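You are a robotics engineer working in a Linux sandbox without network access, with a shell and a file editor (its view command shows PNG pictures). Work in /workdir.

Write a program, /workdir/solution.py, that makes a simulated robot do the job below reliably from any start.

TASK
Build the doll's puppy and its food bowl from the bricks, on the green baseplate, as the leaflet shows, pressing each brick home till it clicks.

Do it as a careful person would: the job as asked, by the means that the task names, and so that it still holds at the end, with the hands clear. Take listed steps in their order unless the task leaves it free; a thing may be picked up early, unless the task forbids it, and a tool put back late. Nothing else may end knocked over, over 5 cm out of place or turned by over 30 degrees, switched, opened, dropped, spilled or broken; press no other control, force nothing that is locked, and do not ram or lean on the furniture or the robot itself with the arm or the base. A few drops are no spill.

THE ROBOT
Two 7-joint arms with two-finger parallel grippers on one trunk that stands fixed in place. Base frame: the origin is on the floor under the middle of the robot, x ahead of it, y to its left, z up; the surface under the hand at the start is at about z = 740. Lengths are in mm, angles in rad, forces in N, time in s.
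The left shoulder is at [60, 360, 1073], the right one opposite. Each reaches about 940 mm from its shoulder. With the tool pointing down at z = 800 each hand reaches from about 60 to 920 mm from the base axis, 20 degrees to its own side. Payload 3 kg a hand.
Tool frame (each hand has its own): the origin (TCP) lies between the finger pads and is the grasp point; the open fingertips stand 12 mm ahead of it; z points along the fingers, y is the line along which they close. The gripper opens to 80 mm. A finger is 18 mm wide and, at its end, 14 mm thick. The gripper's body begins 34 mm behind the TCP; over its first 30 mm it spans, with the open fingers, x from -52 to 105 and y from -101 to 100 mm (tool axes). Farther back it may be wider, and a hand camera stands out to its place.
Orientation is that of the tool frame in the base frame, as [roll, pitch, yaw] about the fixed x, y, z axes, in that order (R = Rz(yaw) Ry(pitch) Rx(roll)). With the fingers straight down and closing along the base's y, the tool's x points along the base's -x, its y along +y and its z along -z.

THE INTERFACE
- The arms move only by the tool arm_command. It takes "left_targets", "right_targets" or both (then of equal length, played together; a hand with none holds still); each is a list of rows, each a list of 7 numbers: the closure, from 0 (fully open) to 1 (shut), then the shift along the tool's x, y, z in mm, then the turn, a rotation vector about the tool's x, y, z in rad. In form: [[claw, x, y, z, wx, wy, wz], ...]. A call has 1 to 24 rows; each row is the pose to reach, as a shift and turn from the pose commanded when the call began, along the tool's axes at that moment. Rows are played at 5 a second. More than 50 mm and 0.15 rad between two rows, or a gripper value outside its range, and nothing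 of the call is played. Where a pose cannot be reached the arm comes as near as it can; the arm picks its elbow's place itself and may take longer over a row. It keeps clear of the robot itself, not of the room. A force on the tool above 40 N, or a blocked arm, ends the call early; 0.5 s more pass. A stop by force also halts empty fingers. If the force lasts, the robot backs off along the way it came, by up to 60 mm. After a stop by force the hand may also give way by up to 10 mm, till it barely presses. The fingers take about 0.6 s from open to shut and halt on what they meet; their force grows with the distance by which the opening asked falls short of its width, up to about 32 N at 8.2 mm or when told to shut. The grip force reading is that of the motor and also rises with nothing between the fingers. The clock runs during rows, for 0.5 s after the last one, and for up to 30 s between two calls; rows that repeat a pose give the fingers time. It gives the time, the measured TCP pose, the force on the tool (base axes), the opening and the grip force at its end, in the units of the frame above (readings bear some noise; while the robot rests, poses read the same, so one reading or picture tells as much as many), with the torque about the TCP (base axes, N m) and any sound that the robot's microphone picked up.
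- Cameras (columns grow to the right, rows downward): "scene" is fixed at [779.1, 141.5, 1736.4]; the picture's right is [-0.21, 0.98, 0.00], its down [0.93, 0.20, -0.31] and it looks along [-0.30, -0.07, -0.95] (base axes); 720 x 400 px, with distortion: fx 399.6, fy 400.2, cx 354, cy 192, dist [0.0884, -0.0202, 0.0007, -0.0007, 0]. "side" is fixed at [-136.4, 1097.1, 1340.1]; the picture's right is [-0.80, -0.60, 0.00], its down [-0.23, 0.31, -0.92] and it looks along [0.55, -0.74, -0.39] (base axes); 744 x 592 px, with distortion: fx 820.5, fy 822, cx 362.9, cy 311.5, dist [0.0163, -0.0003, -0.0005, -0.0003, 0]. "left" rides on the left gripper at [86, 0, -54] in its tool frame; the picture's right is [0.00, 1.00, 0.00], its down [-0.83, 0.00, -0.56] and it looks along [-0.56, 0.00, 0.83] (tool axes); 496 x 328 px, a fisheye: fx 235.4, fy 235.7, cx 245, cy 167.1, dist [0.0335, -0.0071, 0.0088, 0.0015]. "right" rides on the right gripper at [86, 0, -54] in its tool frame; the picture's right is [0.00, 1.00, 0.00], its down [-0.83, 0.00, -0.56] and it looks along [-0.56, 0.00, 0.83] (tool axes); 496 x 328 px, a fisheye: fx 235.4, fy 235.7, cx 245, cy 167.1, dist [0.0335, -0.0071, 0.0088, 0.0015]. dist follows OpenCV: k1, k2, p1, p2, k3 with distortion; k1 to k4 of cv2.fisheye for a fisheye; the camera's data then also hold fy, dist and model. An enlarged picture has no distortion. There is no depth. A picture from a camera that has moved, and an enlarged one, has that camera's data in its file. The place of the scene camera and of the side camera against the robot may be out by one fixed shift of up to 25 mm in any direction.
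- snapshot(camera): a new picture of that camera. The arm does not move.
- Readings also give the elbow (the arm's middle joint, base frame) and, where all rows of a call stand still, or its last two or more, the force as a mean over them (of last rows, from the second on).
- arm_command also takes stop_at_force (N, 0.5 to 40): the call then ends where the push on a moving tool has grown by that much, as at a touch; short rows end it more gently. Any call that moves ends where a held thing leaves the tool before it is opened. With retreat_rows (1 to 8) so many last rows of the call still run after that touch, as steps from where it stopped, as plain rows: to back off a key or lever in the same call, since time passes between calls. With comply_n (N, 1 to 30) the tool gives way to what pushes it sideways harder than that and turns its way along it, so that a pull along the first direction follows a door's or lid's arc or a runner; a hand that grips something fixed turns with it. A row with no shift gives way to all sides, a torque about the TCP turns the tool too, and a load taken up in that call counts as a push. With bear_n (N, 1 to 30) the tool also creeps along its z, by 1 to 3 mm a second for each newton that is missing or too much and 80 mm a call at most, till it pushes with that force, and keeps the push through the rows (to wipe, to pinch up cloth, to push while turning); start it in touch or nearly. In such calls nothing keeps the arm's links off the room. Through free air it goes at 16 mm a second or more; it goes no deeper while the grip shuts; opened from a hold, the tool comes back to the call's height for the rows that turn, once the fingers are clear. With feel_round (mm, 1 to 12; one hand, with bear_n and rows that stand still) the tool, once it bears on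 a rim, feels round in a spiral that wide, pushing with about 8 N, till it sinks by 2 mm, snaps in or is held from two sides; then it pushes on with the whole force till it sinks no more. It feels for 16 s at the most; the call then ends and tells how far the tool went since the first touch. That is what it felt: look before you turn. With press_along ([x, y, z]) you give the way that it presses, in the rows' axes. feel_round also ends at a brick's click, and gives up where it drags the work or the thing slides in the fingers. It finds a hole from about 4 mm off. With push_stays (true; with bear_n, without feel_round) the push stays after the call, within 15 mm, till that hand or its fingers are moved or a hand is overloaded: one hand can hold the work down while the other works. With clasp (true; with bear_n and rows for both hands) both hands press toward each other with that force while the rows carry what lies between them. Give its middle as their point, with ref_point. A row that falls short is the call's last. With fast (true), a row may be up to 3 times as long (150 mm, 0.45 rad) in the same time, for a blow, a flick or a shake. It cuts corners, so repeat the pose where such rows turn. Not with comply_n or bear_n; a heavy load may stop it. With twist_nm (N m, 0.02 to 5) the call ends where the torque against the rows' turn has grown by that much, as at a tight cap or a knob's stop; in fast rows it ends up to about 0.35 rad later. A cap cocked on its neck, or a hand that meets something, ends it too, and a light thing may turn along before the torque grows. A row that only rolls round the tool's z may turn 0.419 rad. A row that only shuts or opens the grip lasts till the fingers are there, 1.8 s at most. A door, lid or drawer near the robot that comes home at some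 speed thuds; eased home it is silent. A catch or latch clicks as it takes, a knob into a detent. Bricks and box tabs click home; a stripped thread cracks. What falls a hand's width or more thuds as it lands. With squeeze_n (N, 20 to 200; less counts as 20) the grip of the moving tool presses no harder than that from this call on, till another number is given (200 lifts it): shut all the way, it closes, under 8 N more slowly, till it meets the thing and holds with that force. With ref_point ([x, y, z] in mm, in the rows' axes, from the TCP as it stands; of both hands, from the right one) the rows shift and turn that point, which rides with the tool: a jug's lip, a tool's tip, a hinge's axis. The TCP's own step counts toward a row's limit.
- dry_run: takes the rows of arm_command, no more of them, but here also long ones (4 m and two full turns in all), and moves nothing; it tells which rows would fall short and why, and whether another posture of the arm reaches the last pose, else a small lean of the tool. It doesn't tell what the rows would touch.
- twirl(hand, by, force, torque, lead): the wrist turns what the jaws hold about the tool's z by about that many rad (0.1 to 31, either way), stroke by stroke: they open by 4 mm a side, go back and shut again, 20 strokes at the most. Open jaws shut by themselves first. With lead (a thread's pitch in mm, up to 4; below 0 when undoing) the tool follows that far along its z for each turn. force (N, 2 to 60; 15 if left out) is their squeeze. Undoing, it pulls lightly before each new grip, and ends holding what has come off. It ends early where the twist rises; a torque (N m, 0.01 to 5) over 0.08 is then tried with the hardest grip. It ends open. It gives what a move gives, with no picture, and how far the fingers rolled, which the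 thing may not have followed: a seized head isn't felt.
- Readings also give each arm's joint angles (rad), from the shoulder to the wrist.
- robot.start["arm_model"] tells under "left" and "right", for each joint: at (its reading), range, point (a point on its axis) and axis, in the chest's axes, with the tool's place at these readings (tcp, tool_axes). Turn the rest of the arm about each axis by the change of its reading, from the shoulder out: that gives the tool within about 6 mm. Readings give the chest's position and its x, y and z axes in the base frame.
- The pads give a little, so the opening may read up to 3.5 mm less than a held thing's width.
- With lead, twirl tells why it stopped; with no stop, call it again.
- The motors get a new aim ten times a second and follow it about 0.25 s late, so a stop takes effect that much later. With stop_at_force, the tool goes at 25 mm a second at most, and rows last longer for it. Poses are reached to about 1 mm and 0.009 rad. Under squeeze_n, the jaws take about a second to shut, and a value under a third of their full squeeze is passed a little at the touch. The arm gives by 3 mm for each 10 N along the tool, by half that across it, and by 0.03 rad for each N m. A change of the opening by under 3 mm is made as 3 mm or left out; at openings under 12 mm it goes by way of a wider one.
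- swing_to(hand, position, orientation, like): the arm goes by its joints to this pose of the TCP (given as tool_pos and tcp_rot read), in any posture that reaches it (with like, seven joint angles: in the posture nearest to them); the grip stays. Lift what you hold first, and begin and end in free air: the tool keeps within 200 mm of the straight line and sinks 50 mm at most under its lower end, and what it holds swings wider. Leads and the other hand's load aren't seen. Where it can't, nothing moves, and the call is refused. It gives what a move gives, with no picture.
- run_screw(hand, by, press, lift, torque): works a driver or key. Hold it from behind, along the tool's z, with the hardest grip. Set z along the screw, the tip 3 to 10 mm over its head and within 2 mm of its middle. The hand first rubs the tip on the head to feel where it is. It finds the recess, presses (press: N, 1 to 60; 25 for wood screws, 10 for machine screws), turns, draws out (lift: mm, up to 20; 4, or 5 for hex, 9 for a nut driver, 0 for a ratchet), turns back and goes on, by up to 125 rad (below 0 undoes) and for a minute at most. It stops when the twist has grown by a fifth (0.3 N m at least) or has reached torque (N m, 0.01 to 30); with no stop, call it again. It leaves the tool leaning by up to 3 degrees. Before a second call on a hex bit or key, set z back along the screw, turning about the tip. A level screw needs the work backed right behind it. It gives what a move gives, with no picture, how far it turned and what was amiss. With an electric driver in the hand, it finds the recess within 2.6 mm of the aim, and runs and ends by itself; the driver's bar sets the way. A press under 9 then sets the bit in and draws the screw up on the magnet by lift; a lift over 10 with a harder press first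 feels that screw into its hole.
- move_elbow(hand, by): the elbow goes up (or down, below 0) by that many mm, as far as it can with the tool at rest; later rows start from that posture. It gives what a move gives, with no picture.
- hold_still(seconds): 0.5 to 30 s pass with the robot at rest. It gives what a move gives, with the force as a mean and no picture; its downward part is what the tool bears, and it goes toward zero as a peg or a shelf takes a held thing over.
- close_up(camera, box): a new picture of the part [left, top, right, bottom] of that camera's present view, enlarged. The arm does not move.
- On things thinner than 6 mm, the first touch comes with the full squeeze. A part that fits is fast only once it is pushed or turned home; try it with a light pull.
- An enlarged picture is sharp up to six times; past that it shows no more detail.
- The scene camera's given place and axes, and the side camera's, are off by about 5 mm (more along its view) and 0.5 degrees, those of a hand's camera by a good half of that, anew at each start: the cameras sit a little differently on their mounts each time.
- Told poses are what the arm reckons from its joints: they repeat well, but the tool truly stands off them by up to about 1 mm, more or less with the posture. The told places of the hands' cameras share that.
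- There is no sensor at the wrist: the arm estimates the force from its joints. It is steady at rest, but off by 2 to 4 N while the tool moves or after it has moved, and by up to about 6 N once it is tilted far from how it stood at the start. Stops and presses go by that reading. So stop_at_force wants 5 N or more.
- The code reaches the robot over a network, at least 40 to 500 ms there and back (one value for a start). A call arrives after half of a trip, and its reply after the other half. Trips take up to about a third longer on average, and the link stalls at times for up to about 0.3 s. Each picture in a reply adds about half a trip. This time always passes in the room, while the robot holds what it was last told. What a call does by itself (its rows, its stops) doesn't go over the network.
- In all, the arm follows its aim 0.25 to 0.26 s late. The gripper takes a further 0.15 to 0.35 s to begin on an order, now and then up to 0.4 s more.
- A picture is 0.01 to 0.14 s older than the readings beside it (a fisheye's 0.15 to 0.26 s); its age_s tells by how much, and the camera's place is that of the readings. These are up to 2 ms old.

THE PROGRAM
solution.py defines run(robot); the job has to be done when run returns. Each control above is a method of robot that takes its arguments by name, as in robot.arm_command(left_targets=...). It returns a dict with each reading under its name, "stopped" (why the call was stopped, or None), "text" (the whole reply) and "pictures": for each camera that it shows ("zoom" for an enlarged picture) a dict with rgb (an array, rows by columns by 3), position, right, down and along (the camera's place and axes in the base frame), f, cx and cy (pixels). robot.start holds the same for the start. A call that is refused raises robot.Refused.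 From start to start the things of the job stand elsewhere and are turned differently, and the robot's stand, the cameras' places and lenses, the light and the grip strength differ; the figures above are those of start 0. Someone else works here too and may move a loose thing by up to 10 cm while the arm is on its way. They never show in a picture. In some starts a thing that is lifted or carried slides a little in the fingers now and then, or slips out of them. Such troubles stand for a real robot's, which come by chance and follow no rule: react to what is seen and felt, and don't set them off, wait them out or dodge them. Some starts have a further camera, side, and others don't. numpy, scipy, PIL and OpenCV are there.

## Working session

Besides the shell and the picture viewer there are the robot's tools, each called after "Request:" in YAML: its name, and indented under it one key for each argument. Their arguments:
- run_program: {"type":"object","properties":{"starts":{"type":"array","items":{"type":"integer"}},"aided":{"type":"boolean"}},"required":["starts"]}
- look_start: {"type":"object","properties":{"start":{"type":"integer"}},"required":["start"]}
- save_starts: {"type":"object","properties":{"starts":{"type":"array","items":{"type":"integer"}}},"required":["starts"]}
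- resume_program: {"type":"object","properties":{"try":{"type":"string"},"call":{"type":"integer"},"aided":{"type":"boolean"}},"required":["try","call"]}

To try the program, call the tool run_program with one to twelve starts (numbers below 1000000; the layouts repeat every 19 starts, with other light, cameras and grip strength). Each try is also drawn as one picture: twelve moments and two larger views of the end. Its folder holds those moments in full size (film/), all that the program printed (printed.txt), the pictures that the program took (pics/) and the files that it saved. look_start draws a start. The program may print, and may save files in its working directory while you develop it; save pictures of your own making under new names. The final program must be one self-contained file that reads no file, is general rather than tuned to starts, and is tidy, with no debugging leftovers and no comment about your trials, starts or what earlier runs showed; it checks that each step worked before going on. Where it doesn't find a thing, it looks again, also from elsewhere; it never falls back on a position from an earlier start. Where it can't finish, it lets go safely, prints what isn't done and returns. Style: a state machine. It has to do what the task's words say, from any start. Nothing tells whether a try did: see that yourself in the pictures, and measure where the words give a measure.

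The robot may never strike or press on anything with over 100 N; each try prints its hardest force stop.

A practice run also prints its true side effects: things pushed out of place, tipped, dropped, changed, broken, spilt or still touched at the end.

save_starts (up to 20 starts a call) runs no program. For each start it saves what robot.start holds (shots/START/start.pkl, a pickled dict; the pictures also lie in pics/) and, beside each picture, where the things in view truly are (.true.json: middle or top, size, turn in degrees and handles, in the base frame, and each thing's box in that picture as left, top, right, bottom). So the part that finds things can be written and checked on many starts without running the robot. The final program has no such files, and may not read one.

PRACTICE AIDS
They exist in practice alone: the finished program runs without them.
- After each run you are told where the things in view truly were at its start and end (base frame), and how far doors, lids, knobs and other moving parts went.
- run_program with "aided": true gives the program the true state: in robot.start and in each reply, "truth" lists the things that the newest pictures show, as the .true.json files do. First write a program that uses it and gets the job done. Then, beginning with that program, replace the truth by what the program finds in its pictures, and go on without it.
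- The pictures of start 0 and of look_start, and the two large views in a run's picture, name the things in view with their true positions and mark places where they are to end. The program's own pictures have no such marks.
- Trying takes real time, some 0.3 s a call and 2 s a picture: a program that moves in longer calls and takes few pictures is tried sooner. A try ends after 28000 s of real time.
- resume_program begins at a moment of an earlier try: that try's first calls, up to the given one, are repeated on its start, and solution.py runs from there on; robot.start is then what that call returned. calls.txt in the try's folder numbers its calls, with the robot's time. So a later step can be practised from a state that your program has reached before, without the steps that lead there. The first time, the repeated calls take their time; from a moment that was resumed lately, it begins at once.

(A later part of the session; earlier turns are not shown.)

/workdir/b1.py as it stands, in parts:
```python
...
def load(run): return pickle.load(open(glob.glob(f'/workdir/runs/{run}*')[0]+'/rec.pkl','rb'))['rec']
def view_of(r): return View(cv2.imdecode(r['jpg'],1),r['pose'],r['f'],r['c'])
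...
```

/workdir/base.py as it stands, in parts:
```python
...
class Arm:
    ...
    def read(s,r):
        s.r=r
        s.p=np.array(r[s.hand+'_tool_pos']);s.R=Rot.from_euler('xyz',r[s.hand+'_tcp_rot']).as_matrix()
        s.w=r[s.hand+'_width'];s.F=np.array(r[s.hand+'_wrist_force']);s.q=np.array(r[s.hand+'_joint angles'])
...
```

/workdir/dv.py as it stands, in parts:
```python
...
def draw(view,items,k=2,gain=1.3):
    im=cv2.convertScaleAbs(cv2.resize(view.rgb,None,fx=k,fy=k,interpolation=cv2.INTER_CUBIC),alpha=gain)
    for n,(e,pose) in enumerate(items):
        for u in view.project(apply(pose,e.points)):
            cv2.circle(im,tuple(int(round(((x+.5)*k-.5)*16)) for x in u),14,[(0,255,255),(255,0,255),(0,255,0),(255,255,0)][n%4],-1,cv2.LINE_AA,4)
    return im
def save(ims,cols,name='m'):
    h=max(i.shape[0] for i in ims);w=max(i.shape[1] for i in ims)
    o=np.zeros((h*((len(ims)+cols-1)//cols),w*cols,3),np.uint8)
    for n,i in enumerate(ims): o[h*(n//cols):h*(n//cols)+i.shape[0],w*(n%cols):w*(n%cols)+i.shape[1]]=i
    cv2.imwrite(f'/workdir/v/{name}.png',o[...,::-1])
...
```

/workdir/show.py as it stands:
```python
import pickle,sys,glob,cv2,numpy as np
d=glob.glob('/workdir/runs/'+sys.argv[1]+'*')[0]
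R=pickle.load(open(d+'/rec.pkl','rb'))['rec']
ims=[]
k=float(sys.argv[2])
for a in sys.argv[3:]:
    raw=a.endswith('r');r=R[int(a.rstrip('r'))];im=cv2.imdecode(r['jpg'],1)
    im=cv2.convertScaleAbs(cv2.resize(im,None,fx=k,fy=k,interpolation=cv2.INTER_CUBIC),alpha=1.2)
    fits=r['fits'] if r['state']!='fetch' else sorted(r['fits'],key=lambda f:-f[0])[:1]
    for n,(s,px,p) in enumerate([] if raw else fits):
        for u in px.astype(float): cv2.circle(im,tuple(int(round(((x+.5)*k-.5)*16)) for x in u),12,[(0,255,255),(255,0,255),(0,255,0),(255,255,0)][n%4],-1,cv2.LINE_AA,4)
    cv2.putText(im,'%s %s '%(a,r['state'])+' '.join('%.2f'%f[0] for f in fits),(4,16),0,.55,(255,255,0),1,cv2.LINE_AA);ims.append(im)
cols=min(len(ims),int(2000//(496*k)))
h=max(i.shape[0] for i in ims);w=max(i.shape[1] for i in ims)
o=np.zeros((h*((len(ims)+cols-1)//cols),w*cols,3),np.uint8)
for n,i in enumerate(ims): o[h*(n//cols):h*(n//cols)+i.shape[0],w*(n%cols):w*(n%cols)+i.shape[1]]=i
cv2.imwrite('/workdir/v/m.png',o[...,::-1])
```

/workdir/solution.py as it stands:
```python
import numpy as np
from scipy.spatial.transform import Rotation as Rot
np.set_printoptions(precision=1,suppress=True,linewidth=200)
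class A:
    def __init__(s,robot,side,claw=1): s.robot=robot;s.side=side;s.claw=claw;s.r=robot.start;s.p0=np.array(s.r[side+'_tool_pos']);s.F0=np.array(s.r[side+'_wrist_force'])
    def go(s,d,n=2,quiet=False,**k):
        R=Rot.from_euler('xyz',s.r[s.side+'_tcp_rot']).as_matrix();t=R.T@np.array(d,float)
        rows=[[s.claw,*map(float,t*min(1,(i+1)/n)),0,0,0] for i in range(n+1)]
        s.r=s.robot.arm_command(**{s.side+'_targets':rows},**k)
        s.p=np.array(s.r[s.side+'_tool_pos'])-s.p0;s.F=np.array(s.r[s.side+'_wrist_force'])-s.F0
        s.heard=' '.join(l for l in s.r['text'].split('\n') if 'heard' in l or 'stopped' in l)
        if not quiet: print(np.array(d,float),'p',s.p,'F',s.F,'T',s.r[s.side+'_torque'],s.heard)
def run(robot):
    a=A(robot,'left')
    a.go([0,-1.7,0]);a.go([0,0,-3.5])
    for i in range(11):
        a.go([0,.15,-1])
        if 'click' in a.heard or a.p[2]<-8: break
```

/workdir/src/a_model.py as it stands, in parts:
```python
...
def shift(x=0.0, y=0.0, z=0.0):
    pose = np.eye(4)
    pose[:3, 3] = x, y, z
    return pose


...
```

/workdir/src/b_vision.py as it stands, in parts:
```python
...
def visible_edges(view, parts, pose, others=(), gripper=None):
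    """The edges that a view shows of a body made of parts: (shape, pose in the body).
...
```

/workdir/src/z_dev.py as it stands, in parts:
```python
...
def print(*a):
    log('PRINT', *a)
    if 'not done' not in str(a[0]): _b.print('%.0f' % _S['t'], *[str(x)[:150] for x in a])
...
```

Request:
resume_program:
  try: "013_start2"
  call: 478
  aided: true

```text
start 2: the program ran to its end; ended at 618 s after 8 calls; force stops 0; side effects: puppy is still touched; picture: runs/017_start2/film.png
truly, at the start (base frame, mm): green base plate middle [711.0, 8.0, 745.0], turned -90.0 degrees; white two-by-two brick middle [771.0, -171.0, 752.0], turned 79.0 degrees; white two-by-two brick middle [856.0, 62.0, 752.0], turned 59.0 degrees; orange two-by-two brick middle [536.0, 121.0, 752.0], turned -6.0 degrees; orange two-by-two brick middle [645.0, -354.0, 752.0], turned 25.0 degrees; blue two-by-two brick middle [781.0, 398.0, 752.0], turned 140.0 degrees; yellow two-by-two building tile middle [667.0, -114.0, 743.0], turned 8.0 degrees; white two-by-six building plate middle [717.0, 308.0, 745.0], turned 63.0 degrees; orange two-by-four brick middle [587.0, -282.0, 752.0], turned 122.0 degrees; white two-by-two brick middle [861.0, -340.0, 752.0], turned 163.0 degrees; brown two-by-two building tile middle [590.0, 309.0, 743.0], turned 139.0 degrees; orange two-by-two sloped brick middle [802.0, 146.0, 752.0], turned 32.0 degrees; red two-by-two building plate middle [608.0, -53.0, 745.0], turned 5.0 degrees; white two-by-three brick middle [539.0, 38.0, 752.0], turned -88.0 degrees; orange two-by-four building plate middle [835.0, -36.0, 745.0], turned 29.0 degrees; black one-by-two building tile middle [617.0, 211.0, 743.0], turned -18.0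 degrees
truly, at the end (base frame, mm): green base plate middle [713.0, 8.0, 745.0], turned -91.0 degrees; white two-by-two brick middle [713.0, 56.0, 758.0], turned 0.0 degrees; white two-by-two brick middle [713.0, -8.0, 803.0], turned -1.0 degrees; orange two-by-two brick middle [713.0, 56.0, 777.0], turned 90.0 degrees; orange two-by-two brick middle [645.0, -354.0, 752.0], turned 25.0 degrees; blue two-by-two brick middle [680.0, -55.0, 758.0], turned -1.0 degrees; yellow two-by-two building tile middle [680.0, -55.0, 769.0], turned -91.0 degrees; white two-by-six building plate middle [713.0, 24.0, 790.0], turned 90.0 degrees; orange two-by-four brick middle [713.0, 40.0, 803.0], turned 90.0 degrees; white two-by-two brick middle [713.0, -8.0, 758.0], turned -90.0 degrees; brown two-by-two building tile middle [713.0, 24.0, 814.0], turned 89.0 degrees; orange two-by-two sloped brick middle [714.0, 56.0, 822.0], turned -90.0 degrees; red two-by-two building plate middle [713.0, -8.0, 816.0], turned -90.0 degrees; white two-by-three brick middle [713.0, -16.0, 829.0], turned -90.0 degrees; orange two-by-four building plate middle [835.0, -36.0, 745.0], turned 29.0 degrees; black one-by-two building tile middle [713.0, -32.0, 839.0], turned -1.0 degrees
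[ 0.  -1.7  0. ] p [ 0.2 -2.6  0. ] F [-0.2  0.9  0.1] T [0.13, 0.16, -0.06] 
[ 0.   0.  -3.5] p [ 0.5 -2.3 -3. ] F [-0.8  0.8  2.4] T [0.15, 0.04, 0.0] 
[ 0.   0.1 -1. ] p [ 0.5 -2.4 -3.1] F [-1.1  0.7  4. ] T [0.17, 0.05, 0.0] 
[ 0.   0.1 -1. ] p [ 0.4 -2.3 -3.6] F [-0.4  1.1  4.6] T [0.14, 0.14, 0.0] 
[ 0.   0.1 -1. ] p [ 0.3 -2.2 -3.8] F [-0.1 -0.4  6.1] T [0.12, 0.12, -0.01] 
[ 0.   0.1 -1. ] p [ 0.3 -2.2 -3.8] F [-0.2 -0.3  6.2] T [0.13, 0.1, -0.01] 
[ 0.   0.1 -1. ] p [ 0.3 -2.2 -5.2] F [-0.1 -0.9  5.5] T [0.14, 0.1, 0.04] 
[ 0.   0.1 -1. ] p [ 0.4 -2.  -6.5] F [-1.  -0.3  5.6] T [0.08, 0.02, 0.05] heard: click
```

```bash
cd /workdir && cat > b3.py <<'EOF'
exec(open('b1.py').read().split("if __name__")[0])
exec(open('dv.py').read().split('np.set_printoptions(precision=2,suppress=True,linewidth=200)')[1].split('LC=')[0])
R=load('013_start2');ims=[]
for n in (154,160):
    r=R[n];v=view_of(r);print(r['state'],len(r['fits']))
    v.rgb=np.uint8(255*(v.rgb/255.)**.5)
    if n==160:
        held=r['fits'][0][2]@r['held'];tg=r['fits'][1][2];sh=BLACK_TILE.shape
        true=shift(0,1.7,.6)@held
        ims.append(draw(v,[(visible_edges(v,[(sh,np.eye(4))],p),p) for p in(held,true)],2,1))
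    else:
        s,px,p=max(r['fits'],key=lambda f:f[0]);sh=BLACK_TILE.shape
        ims.append(draw(v,[(visible_edges(v,[(sh,np.eye(4))],p),p)],2,1))
save(ims,2)
EOF
python3 b3.py; grep -A22 "JOB left black" runs/013_start2/log.txt | cut -c1-190
```

```text
fetch 2
press 2
 582.4    JOB left black 1x2 tile [616.9 210.3 753.7 | -107.9] seat 13 spot False cost 42 grip 0 w 32 open 47 slack 218
 582.4 FETCH (real 643)
 585.9    cmd l 12  [617.6, 210.1, 791.7] F [1.2, -1.4, -0.8] w 46.8
 585.9    seen pic 154 black 1x2 tile 0.72 [617.1 210.2 740.0 | 162.0] expected [616.9 210.3 740.0 | 162.1]
 587.1    cmd l 2  [617.3, 210.5, 777.1] F [0.4, -1.4, 0.0] w 46.8
 588.9    cmd l 2 {'stop_at_force': 10} [617.4, 210.0, 753.5] F [1.4, -2.0, -0.1] w 46.8
 590.8    cmd l 1  [617.4, 210.0, 753.7] F [1.5, -2.1, -0.1] w 31.0
 590.8 APPROACH (real 650)
 594.4    cmd l 14  [712.5, -32.3, 880.8] F [-0.3, -0.6, -0.2] w 31.0
 594.4    sight err [-1.14 -0.01 30.03 -5.46 18.64 -4.99] held [  0.24  -1.17  -0.49 -14.46   3.98   1.66] seat [ 0.25 -0.3   0.58  2.19  0.78 -1.68] pic 155:0.68 156:0.79 156:0.79
 594.4 ALIGN (real 656)
 596.1    cmd l 2 {'stop_at_force': 8} [712.0, -31.2, 876.3] F [1.1, -1.0, -1.3] w 31.0
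 596.1    sight err [ 0.01  0.24 25.82 -2.48  3.65  3.39] held [  0.25  -1.03  -0.38 -17.31   3.82   1.55] seat [-0.05  0.04  0.39  2.33  0.69 -1.18] pic 157:0.78 157:0.79
 597.7    cmd l 3 {'stop_at_force': 8} [712.3, -31.0, 860.4] F [0.3, -0.6, 0.8] w 31.0
 597.7    sight err [ 0.26  0.31  9.79 -3.31 -0.53  2.67] held [  0.25  -1.02  -0.34 -13.26   3.37   1.25] seat [ 0.32 -0.    0.56  2.21  1.07 -0.77] pic 158:0.74 158:0.79
 598.9    cmd l 2 {'stop_at_force': 8} [712.6, -31.1, 856.5] F [-0.6, 0.9, -0.3] w 31.0
 598.9    sight err [ 0.37  0.16  6.12  5.82  0.19 -5.05] held [  0.25  -0.91  -0.3  -11.6    3.53   1.44] seat [ 0.33 -0.13  0.36  2.57  1.3  -1.72] pic 159:0.74 159:0.80
 600.2    cmd l 2  [713.4, -31.8, 856.3] F [0.0, 1.0, 0.7] w 31.0
 601.2    cmd l 2  [712.1, -31.9, 856.2] F [0.2, 0.7, 0.1] w 31.0
 602.2    cmd l 2  [711.9, -30.8, 856.5] F [0.2, 0.1, 0.1] w 31.0
 603.2    cmd l 2  [713.2, -31.8, 856.3] F [0.5, -0.2, 0.2] w 31.0
 604.2    cmd l 2  [713.2, -31.8, 856.3] F [0.5, 0.0, -0.1] w 31.0
 605.2    cmd l 2  [712.4, -30.8, 856.4] F [1.2, -0.6, -0.1] w 31.0
```

View /workdir/v/m.png

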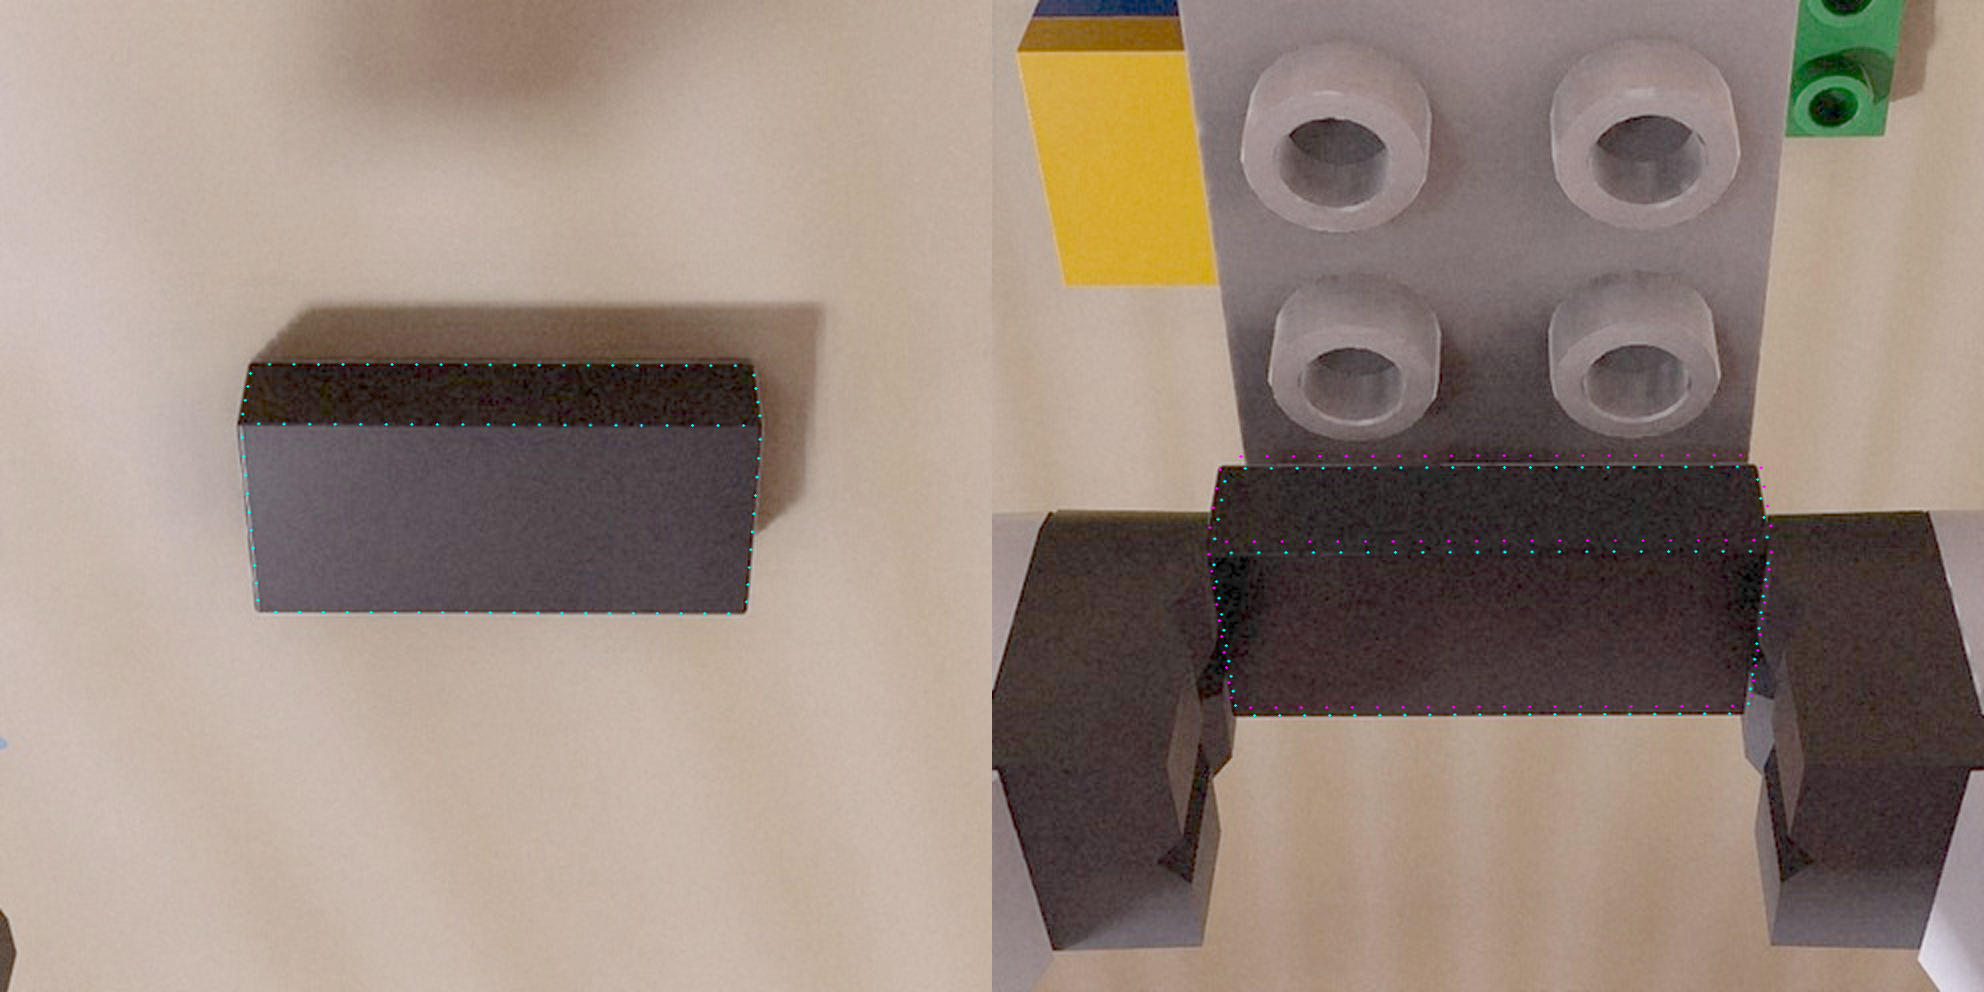

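```bash
cd /workdir && grep -B4 -A16 "PRINT fetch" runs/013_start2/log.txt | cut -c1-170; grep sloped runs/013_start2/stock.txt; n=$(grep -B1 "PRINT fetch" runs/013_start2/log.txt | grep -o "pic [0-9]*" | head -1 | cut -d' ' -f2); python3 show.py 013_start2 1 $n ${n}r
```

```text
 497.4 FETCH (real 545)
 503.2    cmd r 23  [380.0, -500.0, 1060.9] F [1.1, 1.4, -0.8] w 38.6
 508.2    cmd l 22  [801.9, 144.9, 796.2] F [0.6, -0.9, 0.9] w 46.8
 508.2    seen pic 131 orange sloped brick 0.09 [805.7 148.4 740.0 | -59.3] expected [801.9 144.8 740.0 | 31.7]
 508.2 PRINT fetch: the orange sloped brick is not where it was
 508.2 RECOVER (real 552)
 511.0    cmd l 1  [801.9, 144.8, 796.5] F [0.6, -0.8, 0.8] w 53.8
 512.0    cmd l 2  [802.6, 144.7, 831.5] F [-0.6, -1.0, 0.6] w 53.8
 513.8    cmd l 17  [801.1, 145.4, 983.7] F [1.5, -0.2, 0.9] w 53.8 left hand out of reach, approached as far as the arm can: row 5 (row 5: the arm is stretched; short by
 520.3    cmd l 8 {'stop_at_force': 10} [720.6, 59.7, 1059.7] F [2.2, -1.0, 0.8] w 53.8
 520.3    stock [712.5 8.7 740.0 | -90.3] missing [] 9
 520.3 CHOOSE (real 563)
 520.3    JOB left orange sloped brick [779.6 208.6 758.5 | -23.2] seat 11 spot False cost 52 grip 0 w 32 open 47 slack 63
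 520.3 FETCH (real 564)
 524.6    cmd l 11  [779.3, 208.8, 796.5] F [1.7, -1.0, -1.4] w 46.8
 524.6    seen pic 136 orange sloped brick 0.73 [779.8 209.0 740.0 | -23.4] expected [779.6 208.6 740.0 | -23.2]
 526.0    cmd l 2  [779.9, 209.0, 782.1] F [0.4, -2.6, 0.5] w 46.8
 527.8    cmd l 2 {'stop_at_force': 10} [779.7, 208.8, 758.4] F [0.4, -0.3, 0.8] w 46.8
 529.5    cmd l 1  [779.7, 208.8, 758.5] F [0.5, -0.3, 0.6] w 31.0
 529.5 APPROACH (real 570)
 533.2    cmd l 15  [712.5, 56.8, 859.2] F [2.5, -1.8, -0.1] w 31.0
orange sloped brick [801.9 144.8 740.0 | 31.7] 0.55
orange sloped brick [779.6 208.6 740.0 | -23.2] 0.58
```

View /workdir/v/m.png

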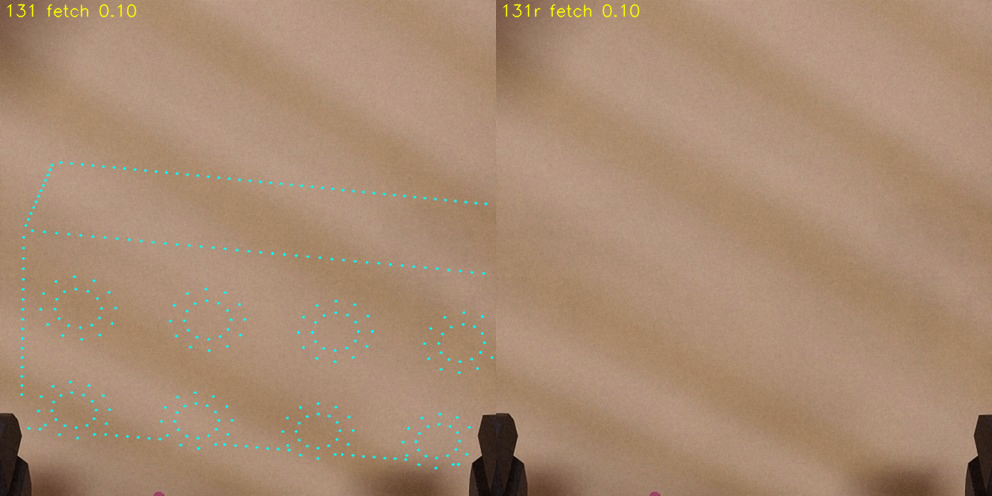

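```bash
cd /workdir && ls && wc -l src/*.py && cat build.sh && cat src/a_model.py
```

```text
__pycache__
b1.py
b2.py
b3.py
base.py
build.sh
d1.py
d10.py
d11.py
d12.py
d2.py
d3.py
d4.py
d5.py
d6.py
d7.py
d8.py
d9.py
dv.py
e1.py
e2.py
e3.py
e4.py
e5.py
ev.py
l1.py
l2.py
mont.py
pics
raw.py
runs
shots
show.py
solution.py
src
start0
v
x0.py
x1.py
x2.py
  269 src/a_model.py
  202 src/b_vision.py
  242 src/c_finding.py
  169 src/d_arm.py
  263 src/e_planning.py
  324 src/f_builder.py
   77 src/z_dev.py
 1546 total
#!/bin/bash
# build.sh final | build.sh [experiment.py]
cd /workdir
if [ "$1" = final ]; then cat src/[a-y]_*.py > solution.py
else cat src/[a-y]_*.py > solution.py; sed "/^#EXPERIMENT/r ${1:-/dev/null}" src/z_dev.py >> solution.py; fi
python3 -m py_compile solution.py && wc -l solution.py
"""Builds the doll's puppy and its food bowl from bricks on the green baseplate.

The hand cameras find the pieces by colour and by fitting the edges of their
known shapes.  Every piece is picked, lined up with its seat in one picture that
shows both, pressed until it clicks and then looked at again.  Lengths are in mm,
angles in rad, and a pose is a 4 x 4 matrix in the robot's base frame.
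"""
from collections import Counter
from dataclasses import dataclass
from enum import Enum, auto
from itertools import islice, product

import cv2
import numpy as np
from scipy.spatial import cKDTree
from scipy.spatial.transform import Rotation

# ---------------------------------------------------------------- geometry

QUARTER = np.pi / 2
FINGERS_DOWN = np.diag([-1.0, 1.0, -1.0, 1.0])


def shift(x=0.0, y=0.0, z=0.0):
    pose = np.eye(4)
    pose[:3, 3] = x, y, z
    return pose


def turn(x=0.0, y=0.0, z=0.0):
    pose = np.eye(4)
    pose[:3, :3] = cv2.Rodrigues(np.array([x, y, z], float))[0]
    return pose


def level(x, y, z, yaw):
    return shift(x, y, z) @ turn(z=yaw)


def inverse(pose):
    back = np.eye(4)
    back[:3, :3] = pose[:3, :3].T
    back[:3, 3] = -pose[:3, :3].T @ pose[:3, 3]
    return back


def apply(pose, points):
    return np.asarray(points, float) @ pose[:3, :3].T + pose[:3, 3]


def offset(start, end):
    """Shift and rotation vector from one pose to another, in the first one's axes."""
    step = inverse(start) @ end
    return np.r_[step[:3, 3], Rotation.from_matrix(step[:3, :3]).as_rotvec()]


def moved(pose, step):
    return pose @ shift(*step[:3]) @ turn(*step[3:])


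def raised(pose, height):
    return shift(z=height) @ pose


def heading(pose):
    """The turn about the vertical of a piece, or of a tool that points down."""
    return np.arctan2(-pose[0, 1], pose[1, 1])


def levelled(pose, z):
    return level(*pose[:2, 3], z, heading(pose))


def wrap(angle, period=2 * np.pi):
    return (angle + period / 2) % period - period / 2


def apart(a, b):
    """Horizontal distance between two poses."""
    return float(np.hypot(*(a[:2, 3] - b[:2, 3])))


def block(x, y, z):
    """The bounding planes (normal, distance) of a box with the given ranges."""
    return np.array([[-1, 0, 0, -x[0]], [1, 0, 0, x[1]], [0, -1, 0, -y[0]],
                     [0, 1, 0, y[1]], [0, 0, -1, -z[0]], [0, 0, 1, z[1]]], float)


@dataclass
class Edges:
    """Edge samples of a rigid body, in its own frame."""
    points: np.ndarray
    directions: np.ndarray
    on_stud: np.ndarray

    @classmethod
    def along(cls, lines, spacing):
        points, directions = [], []
        for a, b in np.asarray(lines, float):
            length = np.linalg.norm(b - a)
            count = max(2, int(length / spacing))
            points.append(a + np.outer((np.arange(count) + 0.7) / (count + 0.4), b - a))
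            directions.append(np.tile((b - a) / length, (count, 1)))
        return cls(np.vstack(points), np.vstack(directions), np.zeros(sum(map(len, points)), bool))

    @classmethod
    def round_studs(cls, centres, z):
        angle = np.arange(12) * np.pi / 6 + 0.13
        ring = np.c_[np.cos(angle), np.sin(angle), 0 * angle]
        points = np.reshape([ring * radius + [x, y, z] for x, y in centres
                             for radius in (STUD_RADIUS, BORE_RADIUS)], (-1, 3))
        directions = np.tile(ring[:, [1, 0, 2]] * [-1, 1, 0], (2 * len(centres), 1))
        return cls(points, directions, np.ones(len(points), bool))

    @classmethod
    def joined(cls, parts):
        return cls(*(np.concatenate([getattr(part, name) for part in parts])
                     for name in ("points", "directions", "on_stud")))

    def __len__(self):
        return len(self.points)

    def __getitem__(self, pick):
        return Edges(self.points[pick], self.directions[pick], self.on_stud[pick])

    def placed(self, pose):
        return Edges(apply(pose, self.points), self.directions @ pose[:3, :3].T, self.on_stud)


# ---------------------------------------------------------------- the bricks and the leaflet's plan

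PITCH, BRICK, PLATE = 16.0, 19.2, 6.4
STUD_HEIGHT, STUD_RADIUS, BORE_RADIUS = 4.3, 4.62, 2.88
PLAY, BEVEL, SLOPE_LIP = 0.1, 0.17, 3.2
TABLE = 740.0


class Shape:
    """A piece's body, studs and edges; the origin is the middle of its underside."""

    def __init__(self, long, wide, height, form="studded"):
        self.half = np.array([long, wide]) * PITCH / 2 - PLAY
        self.height, self.area = height, long * wide * PITCH ** 2
        self.period = 2 * np.pi if form == "sloped" else QUARTER if long == wide else np.pi
        (a, b), low, high = self.half - BEVEL, BEVEL, height - BEVEL
        grid = (np.array(list(product(range(long), range(wide)))) - [(long - 1) / 2, (wide - 1) / 2]) * PITCH
        count = wide * {"studded": long, "sloped": 1, "smooth": 0}[form]
        self.studs = grid[:count]
        self.top = height + (STUD_HEIGHT if count else 0.0)
        self.planes = block((-a, a), (-b, b), (low, high))
        profile = [(-a, low), (a, low), (a, high), (-a, high)]
        if form == "sloped":
            profile[2:3] = [(a, SLOPE_LIP), (0, high)]
            normal = np.array([high - SLOPE_LIP, 0, a]) / np.hypot(high - SLOPE_LIP, a)
            self.planes = np.vstack([self.planes, np.r_[normal, normal[2] * high]])
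        lines = [((x, -b, z), (x, b, z)) for x, z in profile]
        lines += [((x, y, z), (x2, y, z2)) for y in (-b, b)
                  for (x, z), (x2, z2) in zip(profile, profile[1:] + profile[:1])]
        rims = Edges.round_studs(self.studs, self.top)
        self.edges = Edges.joined([Edges.along(lines, 1.5), rims])
        self.absent_studs = Edges.round_studs(grid[count:], height + STUD_HEIGHT)
        self.hull = np.vstack([np.reshape(lines, (-1, 3)), rims.points])
        self.surface = np.vstack([Edges.along(lines, 4.0).points, np.reshape(lines, (-1, 3)),
                                  rims.points[::3], [(0, 0, height)]])


@dataclass(frozen=True, eq=False)
class Kind:
    name: str
    colour: str
    shape: Shape


SQUARE_BRICK, SQUARE_PLATE = Shape(2, 2, BRICK), Shape(2, 2, PLATE)
SQUARE_TILE = Shape(2, 2, PLATE, "smooth")
BASEPLATE = Kind("green baseplate", "green", Shape(10, 6, PLATE))
WHITE_2X2 = Kind("white 2x2 brick", "white", SQUARE_BRICK)
WHITE_2X3 = Kind("white 2x3 brick", "white", Shape(3, 2, BRICK))
WHITE_2X6 = Kind("white 2x6 plate", "white", Shape(6, 2, PLATE))
ORANGE_2X2 = Kind("orange 2x2 brick", "orange", SQUARE_BRICK)
ORANGE_2X4 = Kind("orange 2x4 brick", "orange", Shape(4, 2, BRICK))
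ORANGE_PLATE = Kind("orange 2x4 plate", "orange", Shape(4, 2, PLATE))
ORANGE_SLOPE = Kind("orange sloped brick", "orange", Shape(2, 2, BRICK, "sloped"))
BLUE_2X2 = Kind("blue 2x2 brick", "blue", SQUARE_BRICK)
YELLOW_TILE = Kind("yellow 2x2 tile", "yellow", SQUARE_TILE)
BROWN_TILE = Kind("brown 2x2 tile", "brown", SQUARE_TILE)
BROWN_1X2 = Kind("brown 1x2 brick", "brown", Shape(2, 1, BRICK))
BLACK_TILE = Kind("black 1x2 tile", "black", Shape(2, 1, PLATE, "smooth"))
RED_PLATE = Kind("red 2x2 plate", "red", SQUARE_PLATE)
PINK_PLATE = Kind("pink 2x2 plate", "pink", SQUARE_PLATE)


@dataclass(frozen=True, eq=False)
class Seat:
    """Where a piece belongs on the baseplate; its height is counted in plates."""
    step: int
    kind: Kind
    x: float
    y: float
    plates: int
    crosswise: bool = False

    @property
    def pose(self):
        return level(self.x, self.y, self.plates * PLATE, QUARTER * self.crosswise)


# The puppy looks along the baseplate's +x, with the bowl at its right.
PLAN = [
    Seat(2, WHITE_2X2, -48, 0, 1), Seat(2, WHITE_2X2, 16, 0, 1),
    Seat(3, ORANGE_2X2, -48, 0, 4), Seat(3, ORANGE_2X2, 16, 0, 4),
    Seat(4, BLUE_2X2, 64, -32, 1), Seat(4, YELLOW_TILE, 64, -32, 4),
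    Seat(5, WHITE_2X6, -16, 0, 7),
    Seat(6, ORANGE_2X4, -32, 0, 8), Seat(6, WHITE_2X2, 16, 0, 8),
    Seat(7, BROWN_TILE, -16, 0, 11), Seat(7, RED_PLATE, 16, 0, 11),
    Seat(7, ORANGE_SLOPE, -48, 0, 11),
    Seat(8, WHITE_2X3, 24, 0, 12),
    Seat(9, BLACK_TILE, 40, 0, 15, True), Seat(9, ORANGE_PLATE, 16, 0, 15, True),
    Seat(10, ORANGE_2X2, 16, 0, 16), Seat(10, BROWN_1X2, 16, 24, 16),
    Seat(10, BROWN_1X2, 16, -24, 16),
    Seat(11, ORANGE_PLATE, 16, 0, 19, True), Seat(11, PINK_PLATE, 16, 0, 20),
]
KINDS = list(dict.fromkeys(seat.kind for seat in PLAN))


@dataclass(eq=False)
class Piece:
    kind: Kind
    pose: np.ndarray
    score: float = 1.0

    @property
    def body(self):
        return self.kind.shape, self.pose

    def like_poses(self):
        """All poses in which the piece looks the same."""
        return [self.pose @ turn(z=angle) for angle in np.arange(0, 6, self.kind.shape.period)]

    def pose_like(self, other):
        return min(self.like_poses(), key=lambda pose: abs(wrap(heading(pose) - heading(other))))


# ---------------------------------------------------------------- the gripper, in its tool frame

TIP = 12.0
WIDEST = 80.0
# Boxes, each given by its x, y and z ranges; a finger's y counts from its pad.
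FINGER = [((-9.4, 9.4), (0, 14.5), (-7, TIP)), ((-10, 10), (8, 21), (-13, -4)),
          ((-10.5, 10.5), (12, 26.5), (-35, -13))]
PALM = ((-22, 22), (-101, 101), (-66, -34))
HOUSING = [((-30, 30), (-101, 101), (-112, -66)), ((-55, 0), (-15, 15), (-112, -45)),
           ((0, 106), (-18, 18), (-112, -50)), ((-48, 48), (-92, 48), (-170, -110)),
           ((-75, 75), (-75, 75), (-260, -150))]


def finger_blocks(opening):
    near = [(x, (opening / 2 + y[0], opening / 2 + y[1]), z) for x, y, z in FINGER]
    return near + [(x, (-y[1], -y[0]), z) for x, y, z in near]


def pad_edges(opening):
    """The edges of the black finger pads that a hand's camera sees."""
    lines = np.array([[(8.6, 9.5, 9.0), (9.6, 9.0, -6.7)], [(8.6, 3.0, 9.0), (8.6, 12.0, 9.0)],
                      [(9.6, 3.0, -6.7), (9.6, 9.0, -6.7)], [(-7.5, 2.0, -6.7), (-7.5, 7.9, -6.7)],
                      [(9.6, 7.9, -6.7), (-7.5, 7.9, -6.7)]]) + [0, opening / 2, 0]
    return Edges.along([*lines, *(lines * [1, -1, 1])], 0.6)
```

```bash
cd /workdir && cat src/b_vision.py
```

```text
# ---------------------------------------------------------------- fitting edges in pictures

BINS = 12


class View:
    """A picture without distortion, with its camera's pose (x right, y down, z ahead)."""

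    def __init__(self, rgb, pose, focal, centre):
        self.rgb, self.pose, self.focal, self.centre = rgb, pose, focal, np.asarray(centre, float)
        self.eye = pose[:3, 3]
        self.matrix = np.array([[focal, 0, centre[0]], [0, focal, centre[1]], [0, 0, 1.0]])
        self._slopes, self._votes = {}, {}

    def project(self, points):
        local = apply(inverse(self.pose), points)
        return self.centre + self.focal * local[..., :2] / np.maximum(local[..., 2:], 1.0)

    def on_plane(self, pixels, z):
        pixels = np.asarray(pixels, float)
        rays = np.concatenate([(pixels - self.centre) / self.focal, np.ones_like(pixels[..., :1])], -1)
        rays = rays @ self.pose[:3, :3].T
        return self.eye + rays * (z - self.eye[2]) / rays[..., 2:]

    def contains(self, pixels, margin=3):
        size = np.array(self.rgb.shape[1::-1])
        return np.all((pixels >= margin) & (pixels < size - margin), axis=-1)

    def crop(self, rows, columns):
        return View(self.rgb[rows, columns], self.pose, self.focal,
                    self.centre - [columns.start, rows.start])

    def scale(self, point):
        """Pixels per mm at a point."""
        return self.focal / ((point - self.eye) @ self.pose[:3, 2])

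    def slopes(self, blur):
        """The colour gradients and the strength that sets an edge apart from the grain."""
        if blur not in self._slopes:
            tone = np.log(cv2.GaussianBlur(self.rgb.astype(np.float32), (0, 0), blur) + 24.0)
            across = cv2.Sobel(tone, cv2.CV_32F, 1, 0, scale=blur / 8)
            down = cv2.Sobel(tone, cv2.CV_32F, 0, 1, scale=blur / 8)
            grain = np.median(np.sqrt((across[::3, ::3] ** 2 + down[::3, ::3] ** 2).sum(-1)))
            self._slopes[blur] = across, down, 0.012 + 1.5 * float(grain)
        return self._slopes[blur]

    def votes(self, blur):
        """For each edge direction, how much each pixel looks like such an edge (0 to 1)."""
        if blur not in self._votes:
            across, down, grain = self.slopes(blur)
            xx, xy, yy = ((a * b).sum(-1) for a, b in ((across, across), (across, down), (down, down)))
            maps = []
            for angle in np.arange(BINS) * np.pi / BINS:
                c, s = np.float32(np.cos(angle)), np.float32(np.sin(angle))
                normal = np.maximum(c * c * xx + 2 * c * s * xy + s * s * yy, 0)
                maps.append(normal / (normal + 4 * np.maximum(xx + yy - normal, 0) + grain ** 2))
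            self._votes[blur] = np.stack(maps)
        return self._votes[blur]


def shaded_by_solid(planes, eye, points):
    """Which points a convex solid hides from the eye."""
    start = planes[:, :3] @ eye - planes[:, 3] + 0.08
    rate = (points - eye) @ planes[:, :3].T
    cross = -start / np.where(np.abs(rate) < 1e-9, 1e-9, rate)
    enter = np.where(rate < 0, cross, 0).max(1)
    leave = np.where(rate >= 0, cross, 1).min(1)
    return enter < np.minimum(leave, 1)


def shaded_by_piece(shape, pose, eye, points):
    back = inverse(pose)
    eye, points = apply(back, eye), apply(back, points)
    hidden = shaded_by_solid(shape.planes, eye, points)
    if len(shape.studs) and eye[2] > shape.top:
        low, high = shape.studs.min(0), shape.studs.max(0)
        for z in np.linspace(shape.height, shape.top, 3):
            below = points[:, 2] < min(z + 0.01, shape.top - 0.1)
            part = (z - eye[2]) / np.minimum(points[:, 2:] - eye[2], -1e-6)
            at = eye[:2] + part * (points[:, :2] - eye[:2])
            stud = np.clip(low + np.round((at - low) / PITCH) * PITCH, low, high)
            hidden |= below & (np.linalg.norm(at - stud, axis=1) < STUD_RADIUS + 0.3)
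    return hidden


def in_picture(view, edges, pose):
    """The edges' pixels, their unit normals, and the pixels' derivatives by the body's six motions."""
    to_camera = inverse(view.pose) @ pose
    local = apply(to_camera, edges.points)
    depth = np.maximum(local[:, 2], 1.0)
    flat = local[:, :2] / depth[:, None]
    axes = to_camera[:3, :3]
    by_shift = (axes[:2] - flat[:, :, None] * axes[2]) * (view.focal / depth)[:, None, None]
    by_turn = np.cross(edges.points[:, None, :], by_shift)
    along = np.einsum("nij,nj->ni", by_shift, edges.directions)
    normals = along[:, ::-1] * [1, -1] / (np.linalg.norm(along, axis=1, keepdims=True) + 1e-9)
    return view.centre + view.focal * flat, normals, np.concatenate([by_shift, by_turn], 2)


def visible_edges(view, parts, pose, others=(), gripper=None):
    """The edges that a view shows of a body made of parts: (shape, pose in the body).

    Other pieces (shape, pose) and the gripper (pose, opening) may hide some of them.
    """
    edges = Edges.joined([shape.edges.placed(at) for shape, at in parts])
    edges = edges[view.contains(view.project(apply(pose, edges.points)))]
    for shape, at in [(shape, pose @ at) for shape, at in parts] + list(others):
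        edges = edges[~shaded_by_piece(shape, at, view.eye, apply(pose, edges.points))]
    if gripper is not None:
        back = inverse(gripper[0])
        for ranges in finger_blocks(gripper[1]) + [PALM]:
            planes = block(*ranges) + [0, 0, 0, 0.5]
            edges = edges[~shaded_by_solid(planes, apply(back, view.eye),
                                           apply(back @ pose, edges.points))]
    return edges


def edge_votes(view, pixels, normals, blur):
    """The picture's support for edges at the given pixels; any leading axes are kept."""
    votes = view.votes(blur)
    bins = np.round(np.arctan2(normals[:, 1], normals[:, 0]) * BINS / np.pi).astype(int) % BINS
    column = np.clip(np.rint(pixels[..., 0]).astype(np.int32), 0, votes.shape[2] - 1)
    row = np.clip(np.rint(pixels[..., 1]).astype(np.int32), 0, votes.shape[1] - 1)
    return votes[bins, row, column]


def blur_for(pixels):
    return min((1.0, 1.5, 2.2, 3.2, 4.5), key=lambda blur: abs(blur - pixels))


def search_pose(view, edges, pose, reach, spacing=0.7, most=260):
    """The best supported pose on a grid; reach gives the range of each of the six motions."""
    edges = edges[np.unique(np.linspace(0, len(edges) - 1, most).astype(int))]
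    scale = view.scale(apply(pose, edges.points.mean(0)))
    lever = np.sqrt((edges.points ** 2).sum(1).mean())
    steps = np.r_[[spacing] * 3, [1.3 * spacing / lever] * 3]
    axes = [np.arange(-np.ceil(r / s), np.ceil(r / s) + 1) * s for r, s in zip(reach, steps)]
    shifts = np.stack(np.meshgrid(*axes[:3]), -1).reshape(-1, 3)
    best, best_score = pose, -np.inf
    for angles in np.stack(np.meshgrid(*axes[3:]), -1).reshape(-1, 3):
        turned = pose @ turn(*angles)
        _, normals, _ = in_picture(view, edges, turned)
        points = apply(turned, edges.points) + (shifts @ pose[:3, :3].T)[:, None]
        score = edge_votes(view, view.project(points), normals, blur_for(0.45 * spacing * scale)).mean(1)
        if score.max() > best_score:
            best, best_score = pose @ shift(*shifts[score.argmax()]) @ turn(*angles), score.max()
    return best


def nearest_edges(view, pixels, normals, window, blur):
    """How far along its normal each sample lies from the picture's edge, and that edge's weight."""
    across, down, grain = view.slopes(blur)
    reach = np.linspace(-window, window, 2 * int(np.ceil(window / 0.6)) + 1)
    at = (pixels[:, None] + reach[:, None] * normals[:, None]).astype(np.float32)
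    gx, gy = (cv2.remap(image, at[..., 0], at[..., 1], cv2.INTER_LINEAR) for image in (across, down))
    nx, ny = normals[:, 0, None, None], normals[:, 1, None, None]
    strength = ((gx * nx + gy * ny) ** 2).sum(-1)
    quality = strength / (strength + 4 * ((gx * ny - gy * nx) ** 2).sum(-1) + grain ** 2)
    strength = np.sqrt(strength)
    peak = (strength[:, 1:-1] >= strength[:, :-2]) & (strength[:, 1:-1] > strength[:, 2:])
    merit = peak * (quality * strength ** 0.3 * np.exp(-(reach / window) ** 2))[:, 1:-1]
    rows, index = np.arange(len(pixels)), merit.argmax(1) + 1
    before, top, after = (strength[rows, index + k] for k in (-1, 0, 1))
    between = np.clip(0.5 * (after - before) / (2 * top - before - after + 1e-9), -0.5, 0.5)
    return reach[index] + between * (reach[1] - reach[0]), quality[rows, index] * peak.any(1)


def refine_pose(sightings, pose, prior, spread, window=1.0):
    """Least-squares pose from (view, edges) pairs, held to a prior pose by the given spread."""
    stiffness = np.diag(1.0 / np.square(spread))
    for width in window * np.array([1.0, 1.0, 0.7, 0.7, 0.5, 0.5]):
        matrix, pull = stiffness.copy(), stiffness @ offset(pose, prior)
        for view, edges in (sighting for sighting in sightings if len(sighting[1])):
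            scale = view.scale(apply(pose, edges.points.mean(0)))
            pixels, normals, motion = in_picture(view, edges, pose)
            reach = max(width * scale, 1.8)
            error, weight = nearest_edges(view, pixels, normals, reach, blur_for(0.15 * scale))
            rows = np.einsum("ni,nij->nj", normals, motion)
            weight = weight / (1 + (error / (0.4 * reach)) ** 2) / (0.6 * scale) ** 2
            matrix += rows.T @ (rows * weight[:, None])
            pull += rows.T @ (error * weight)
        pose = moved(pose, np.linalg.solve(matrix, pull))
    return pose


def support(view, edges, pose):
    """How well the picture bears out the edges at this pose, from 0 to 1."""
    if len(edges) < 8:
        return 0.0
    scale = view.scale(apply(pose, edges.points.mean(0)))
    pixels, normals, _ = in_picture(view, edges, pose)
    near = max(0.3 * scale, 1.1)
    error, weight = nearest_edges(view, pixels, normals, 2 * near, blur_for(0.15 * scale))
    return float(np.mean(weight * np.exp(-0.5 * (error / near) ** 2)))


def balanced_support(view, edges, pose):
    """Support in which studs and outer edges count alike, as studs also match one row off."""
    groups = [group for group in (edges[edges.on_stud], edges[~edges.on_stud]) if len(group) >= 8]
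    return float(np.prod([support(view, group, pose) for group in groups]) ** (1 / len(groups))) if groups else 0.0
```

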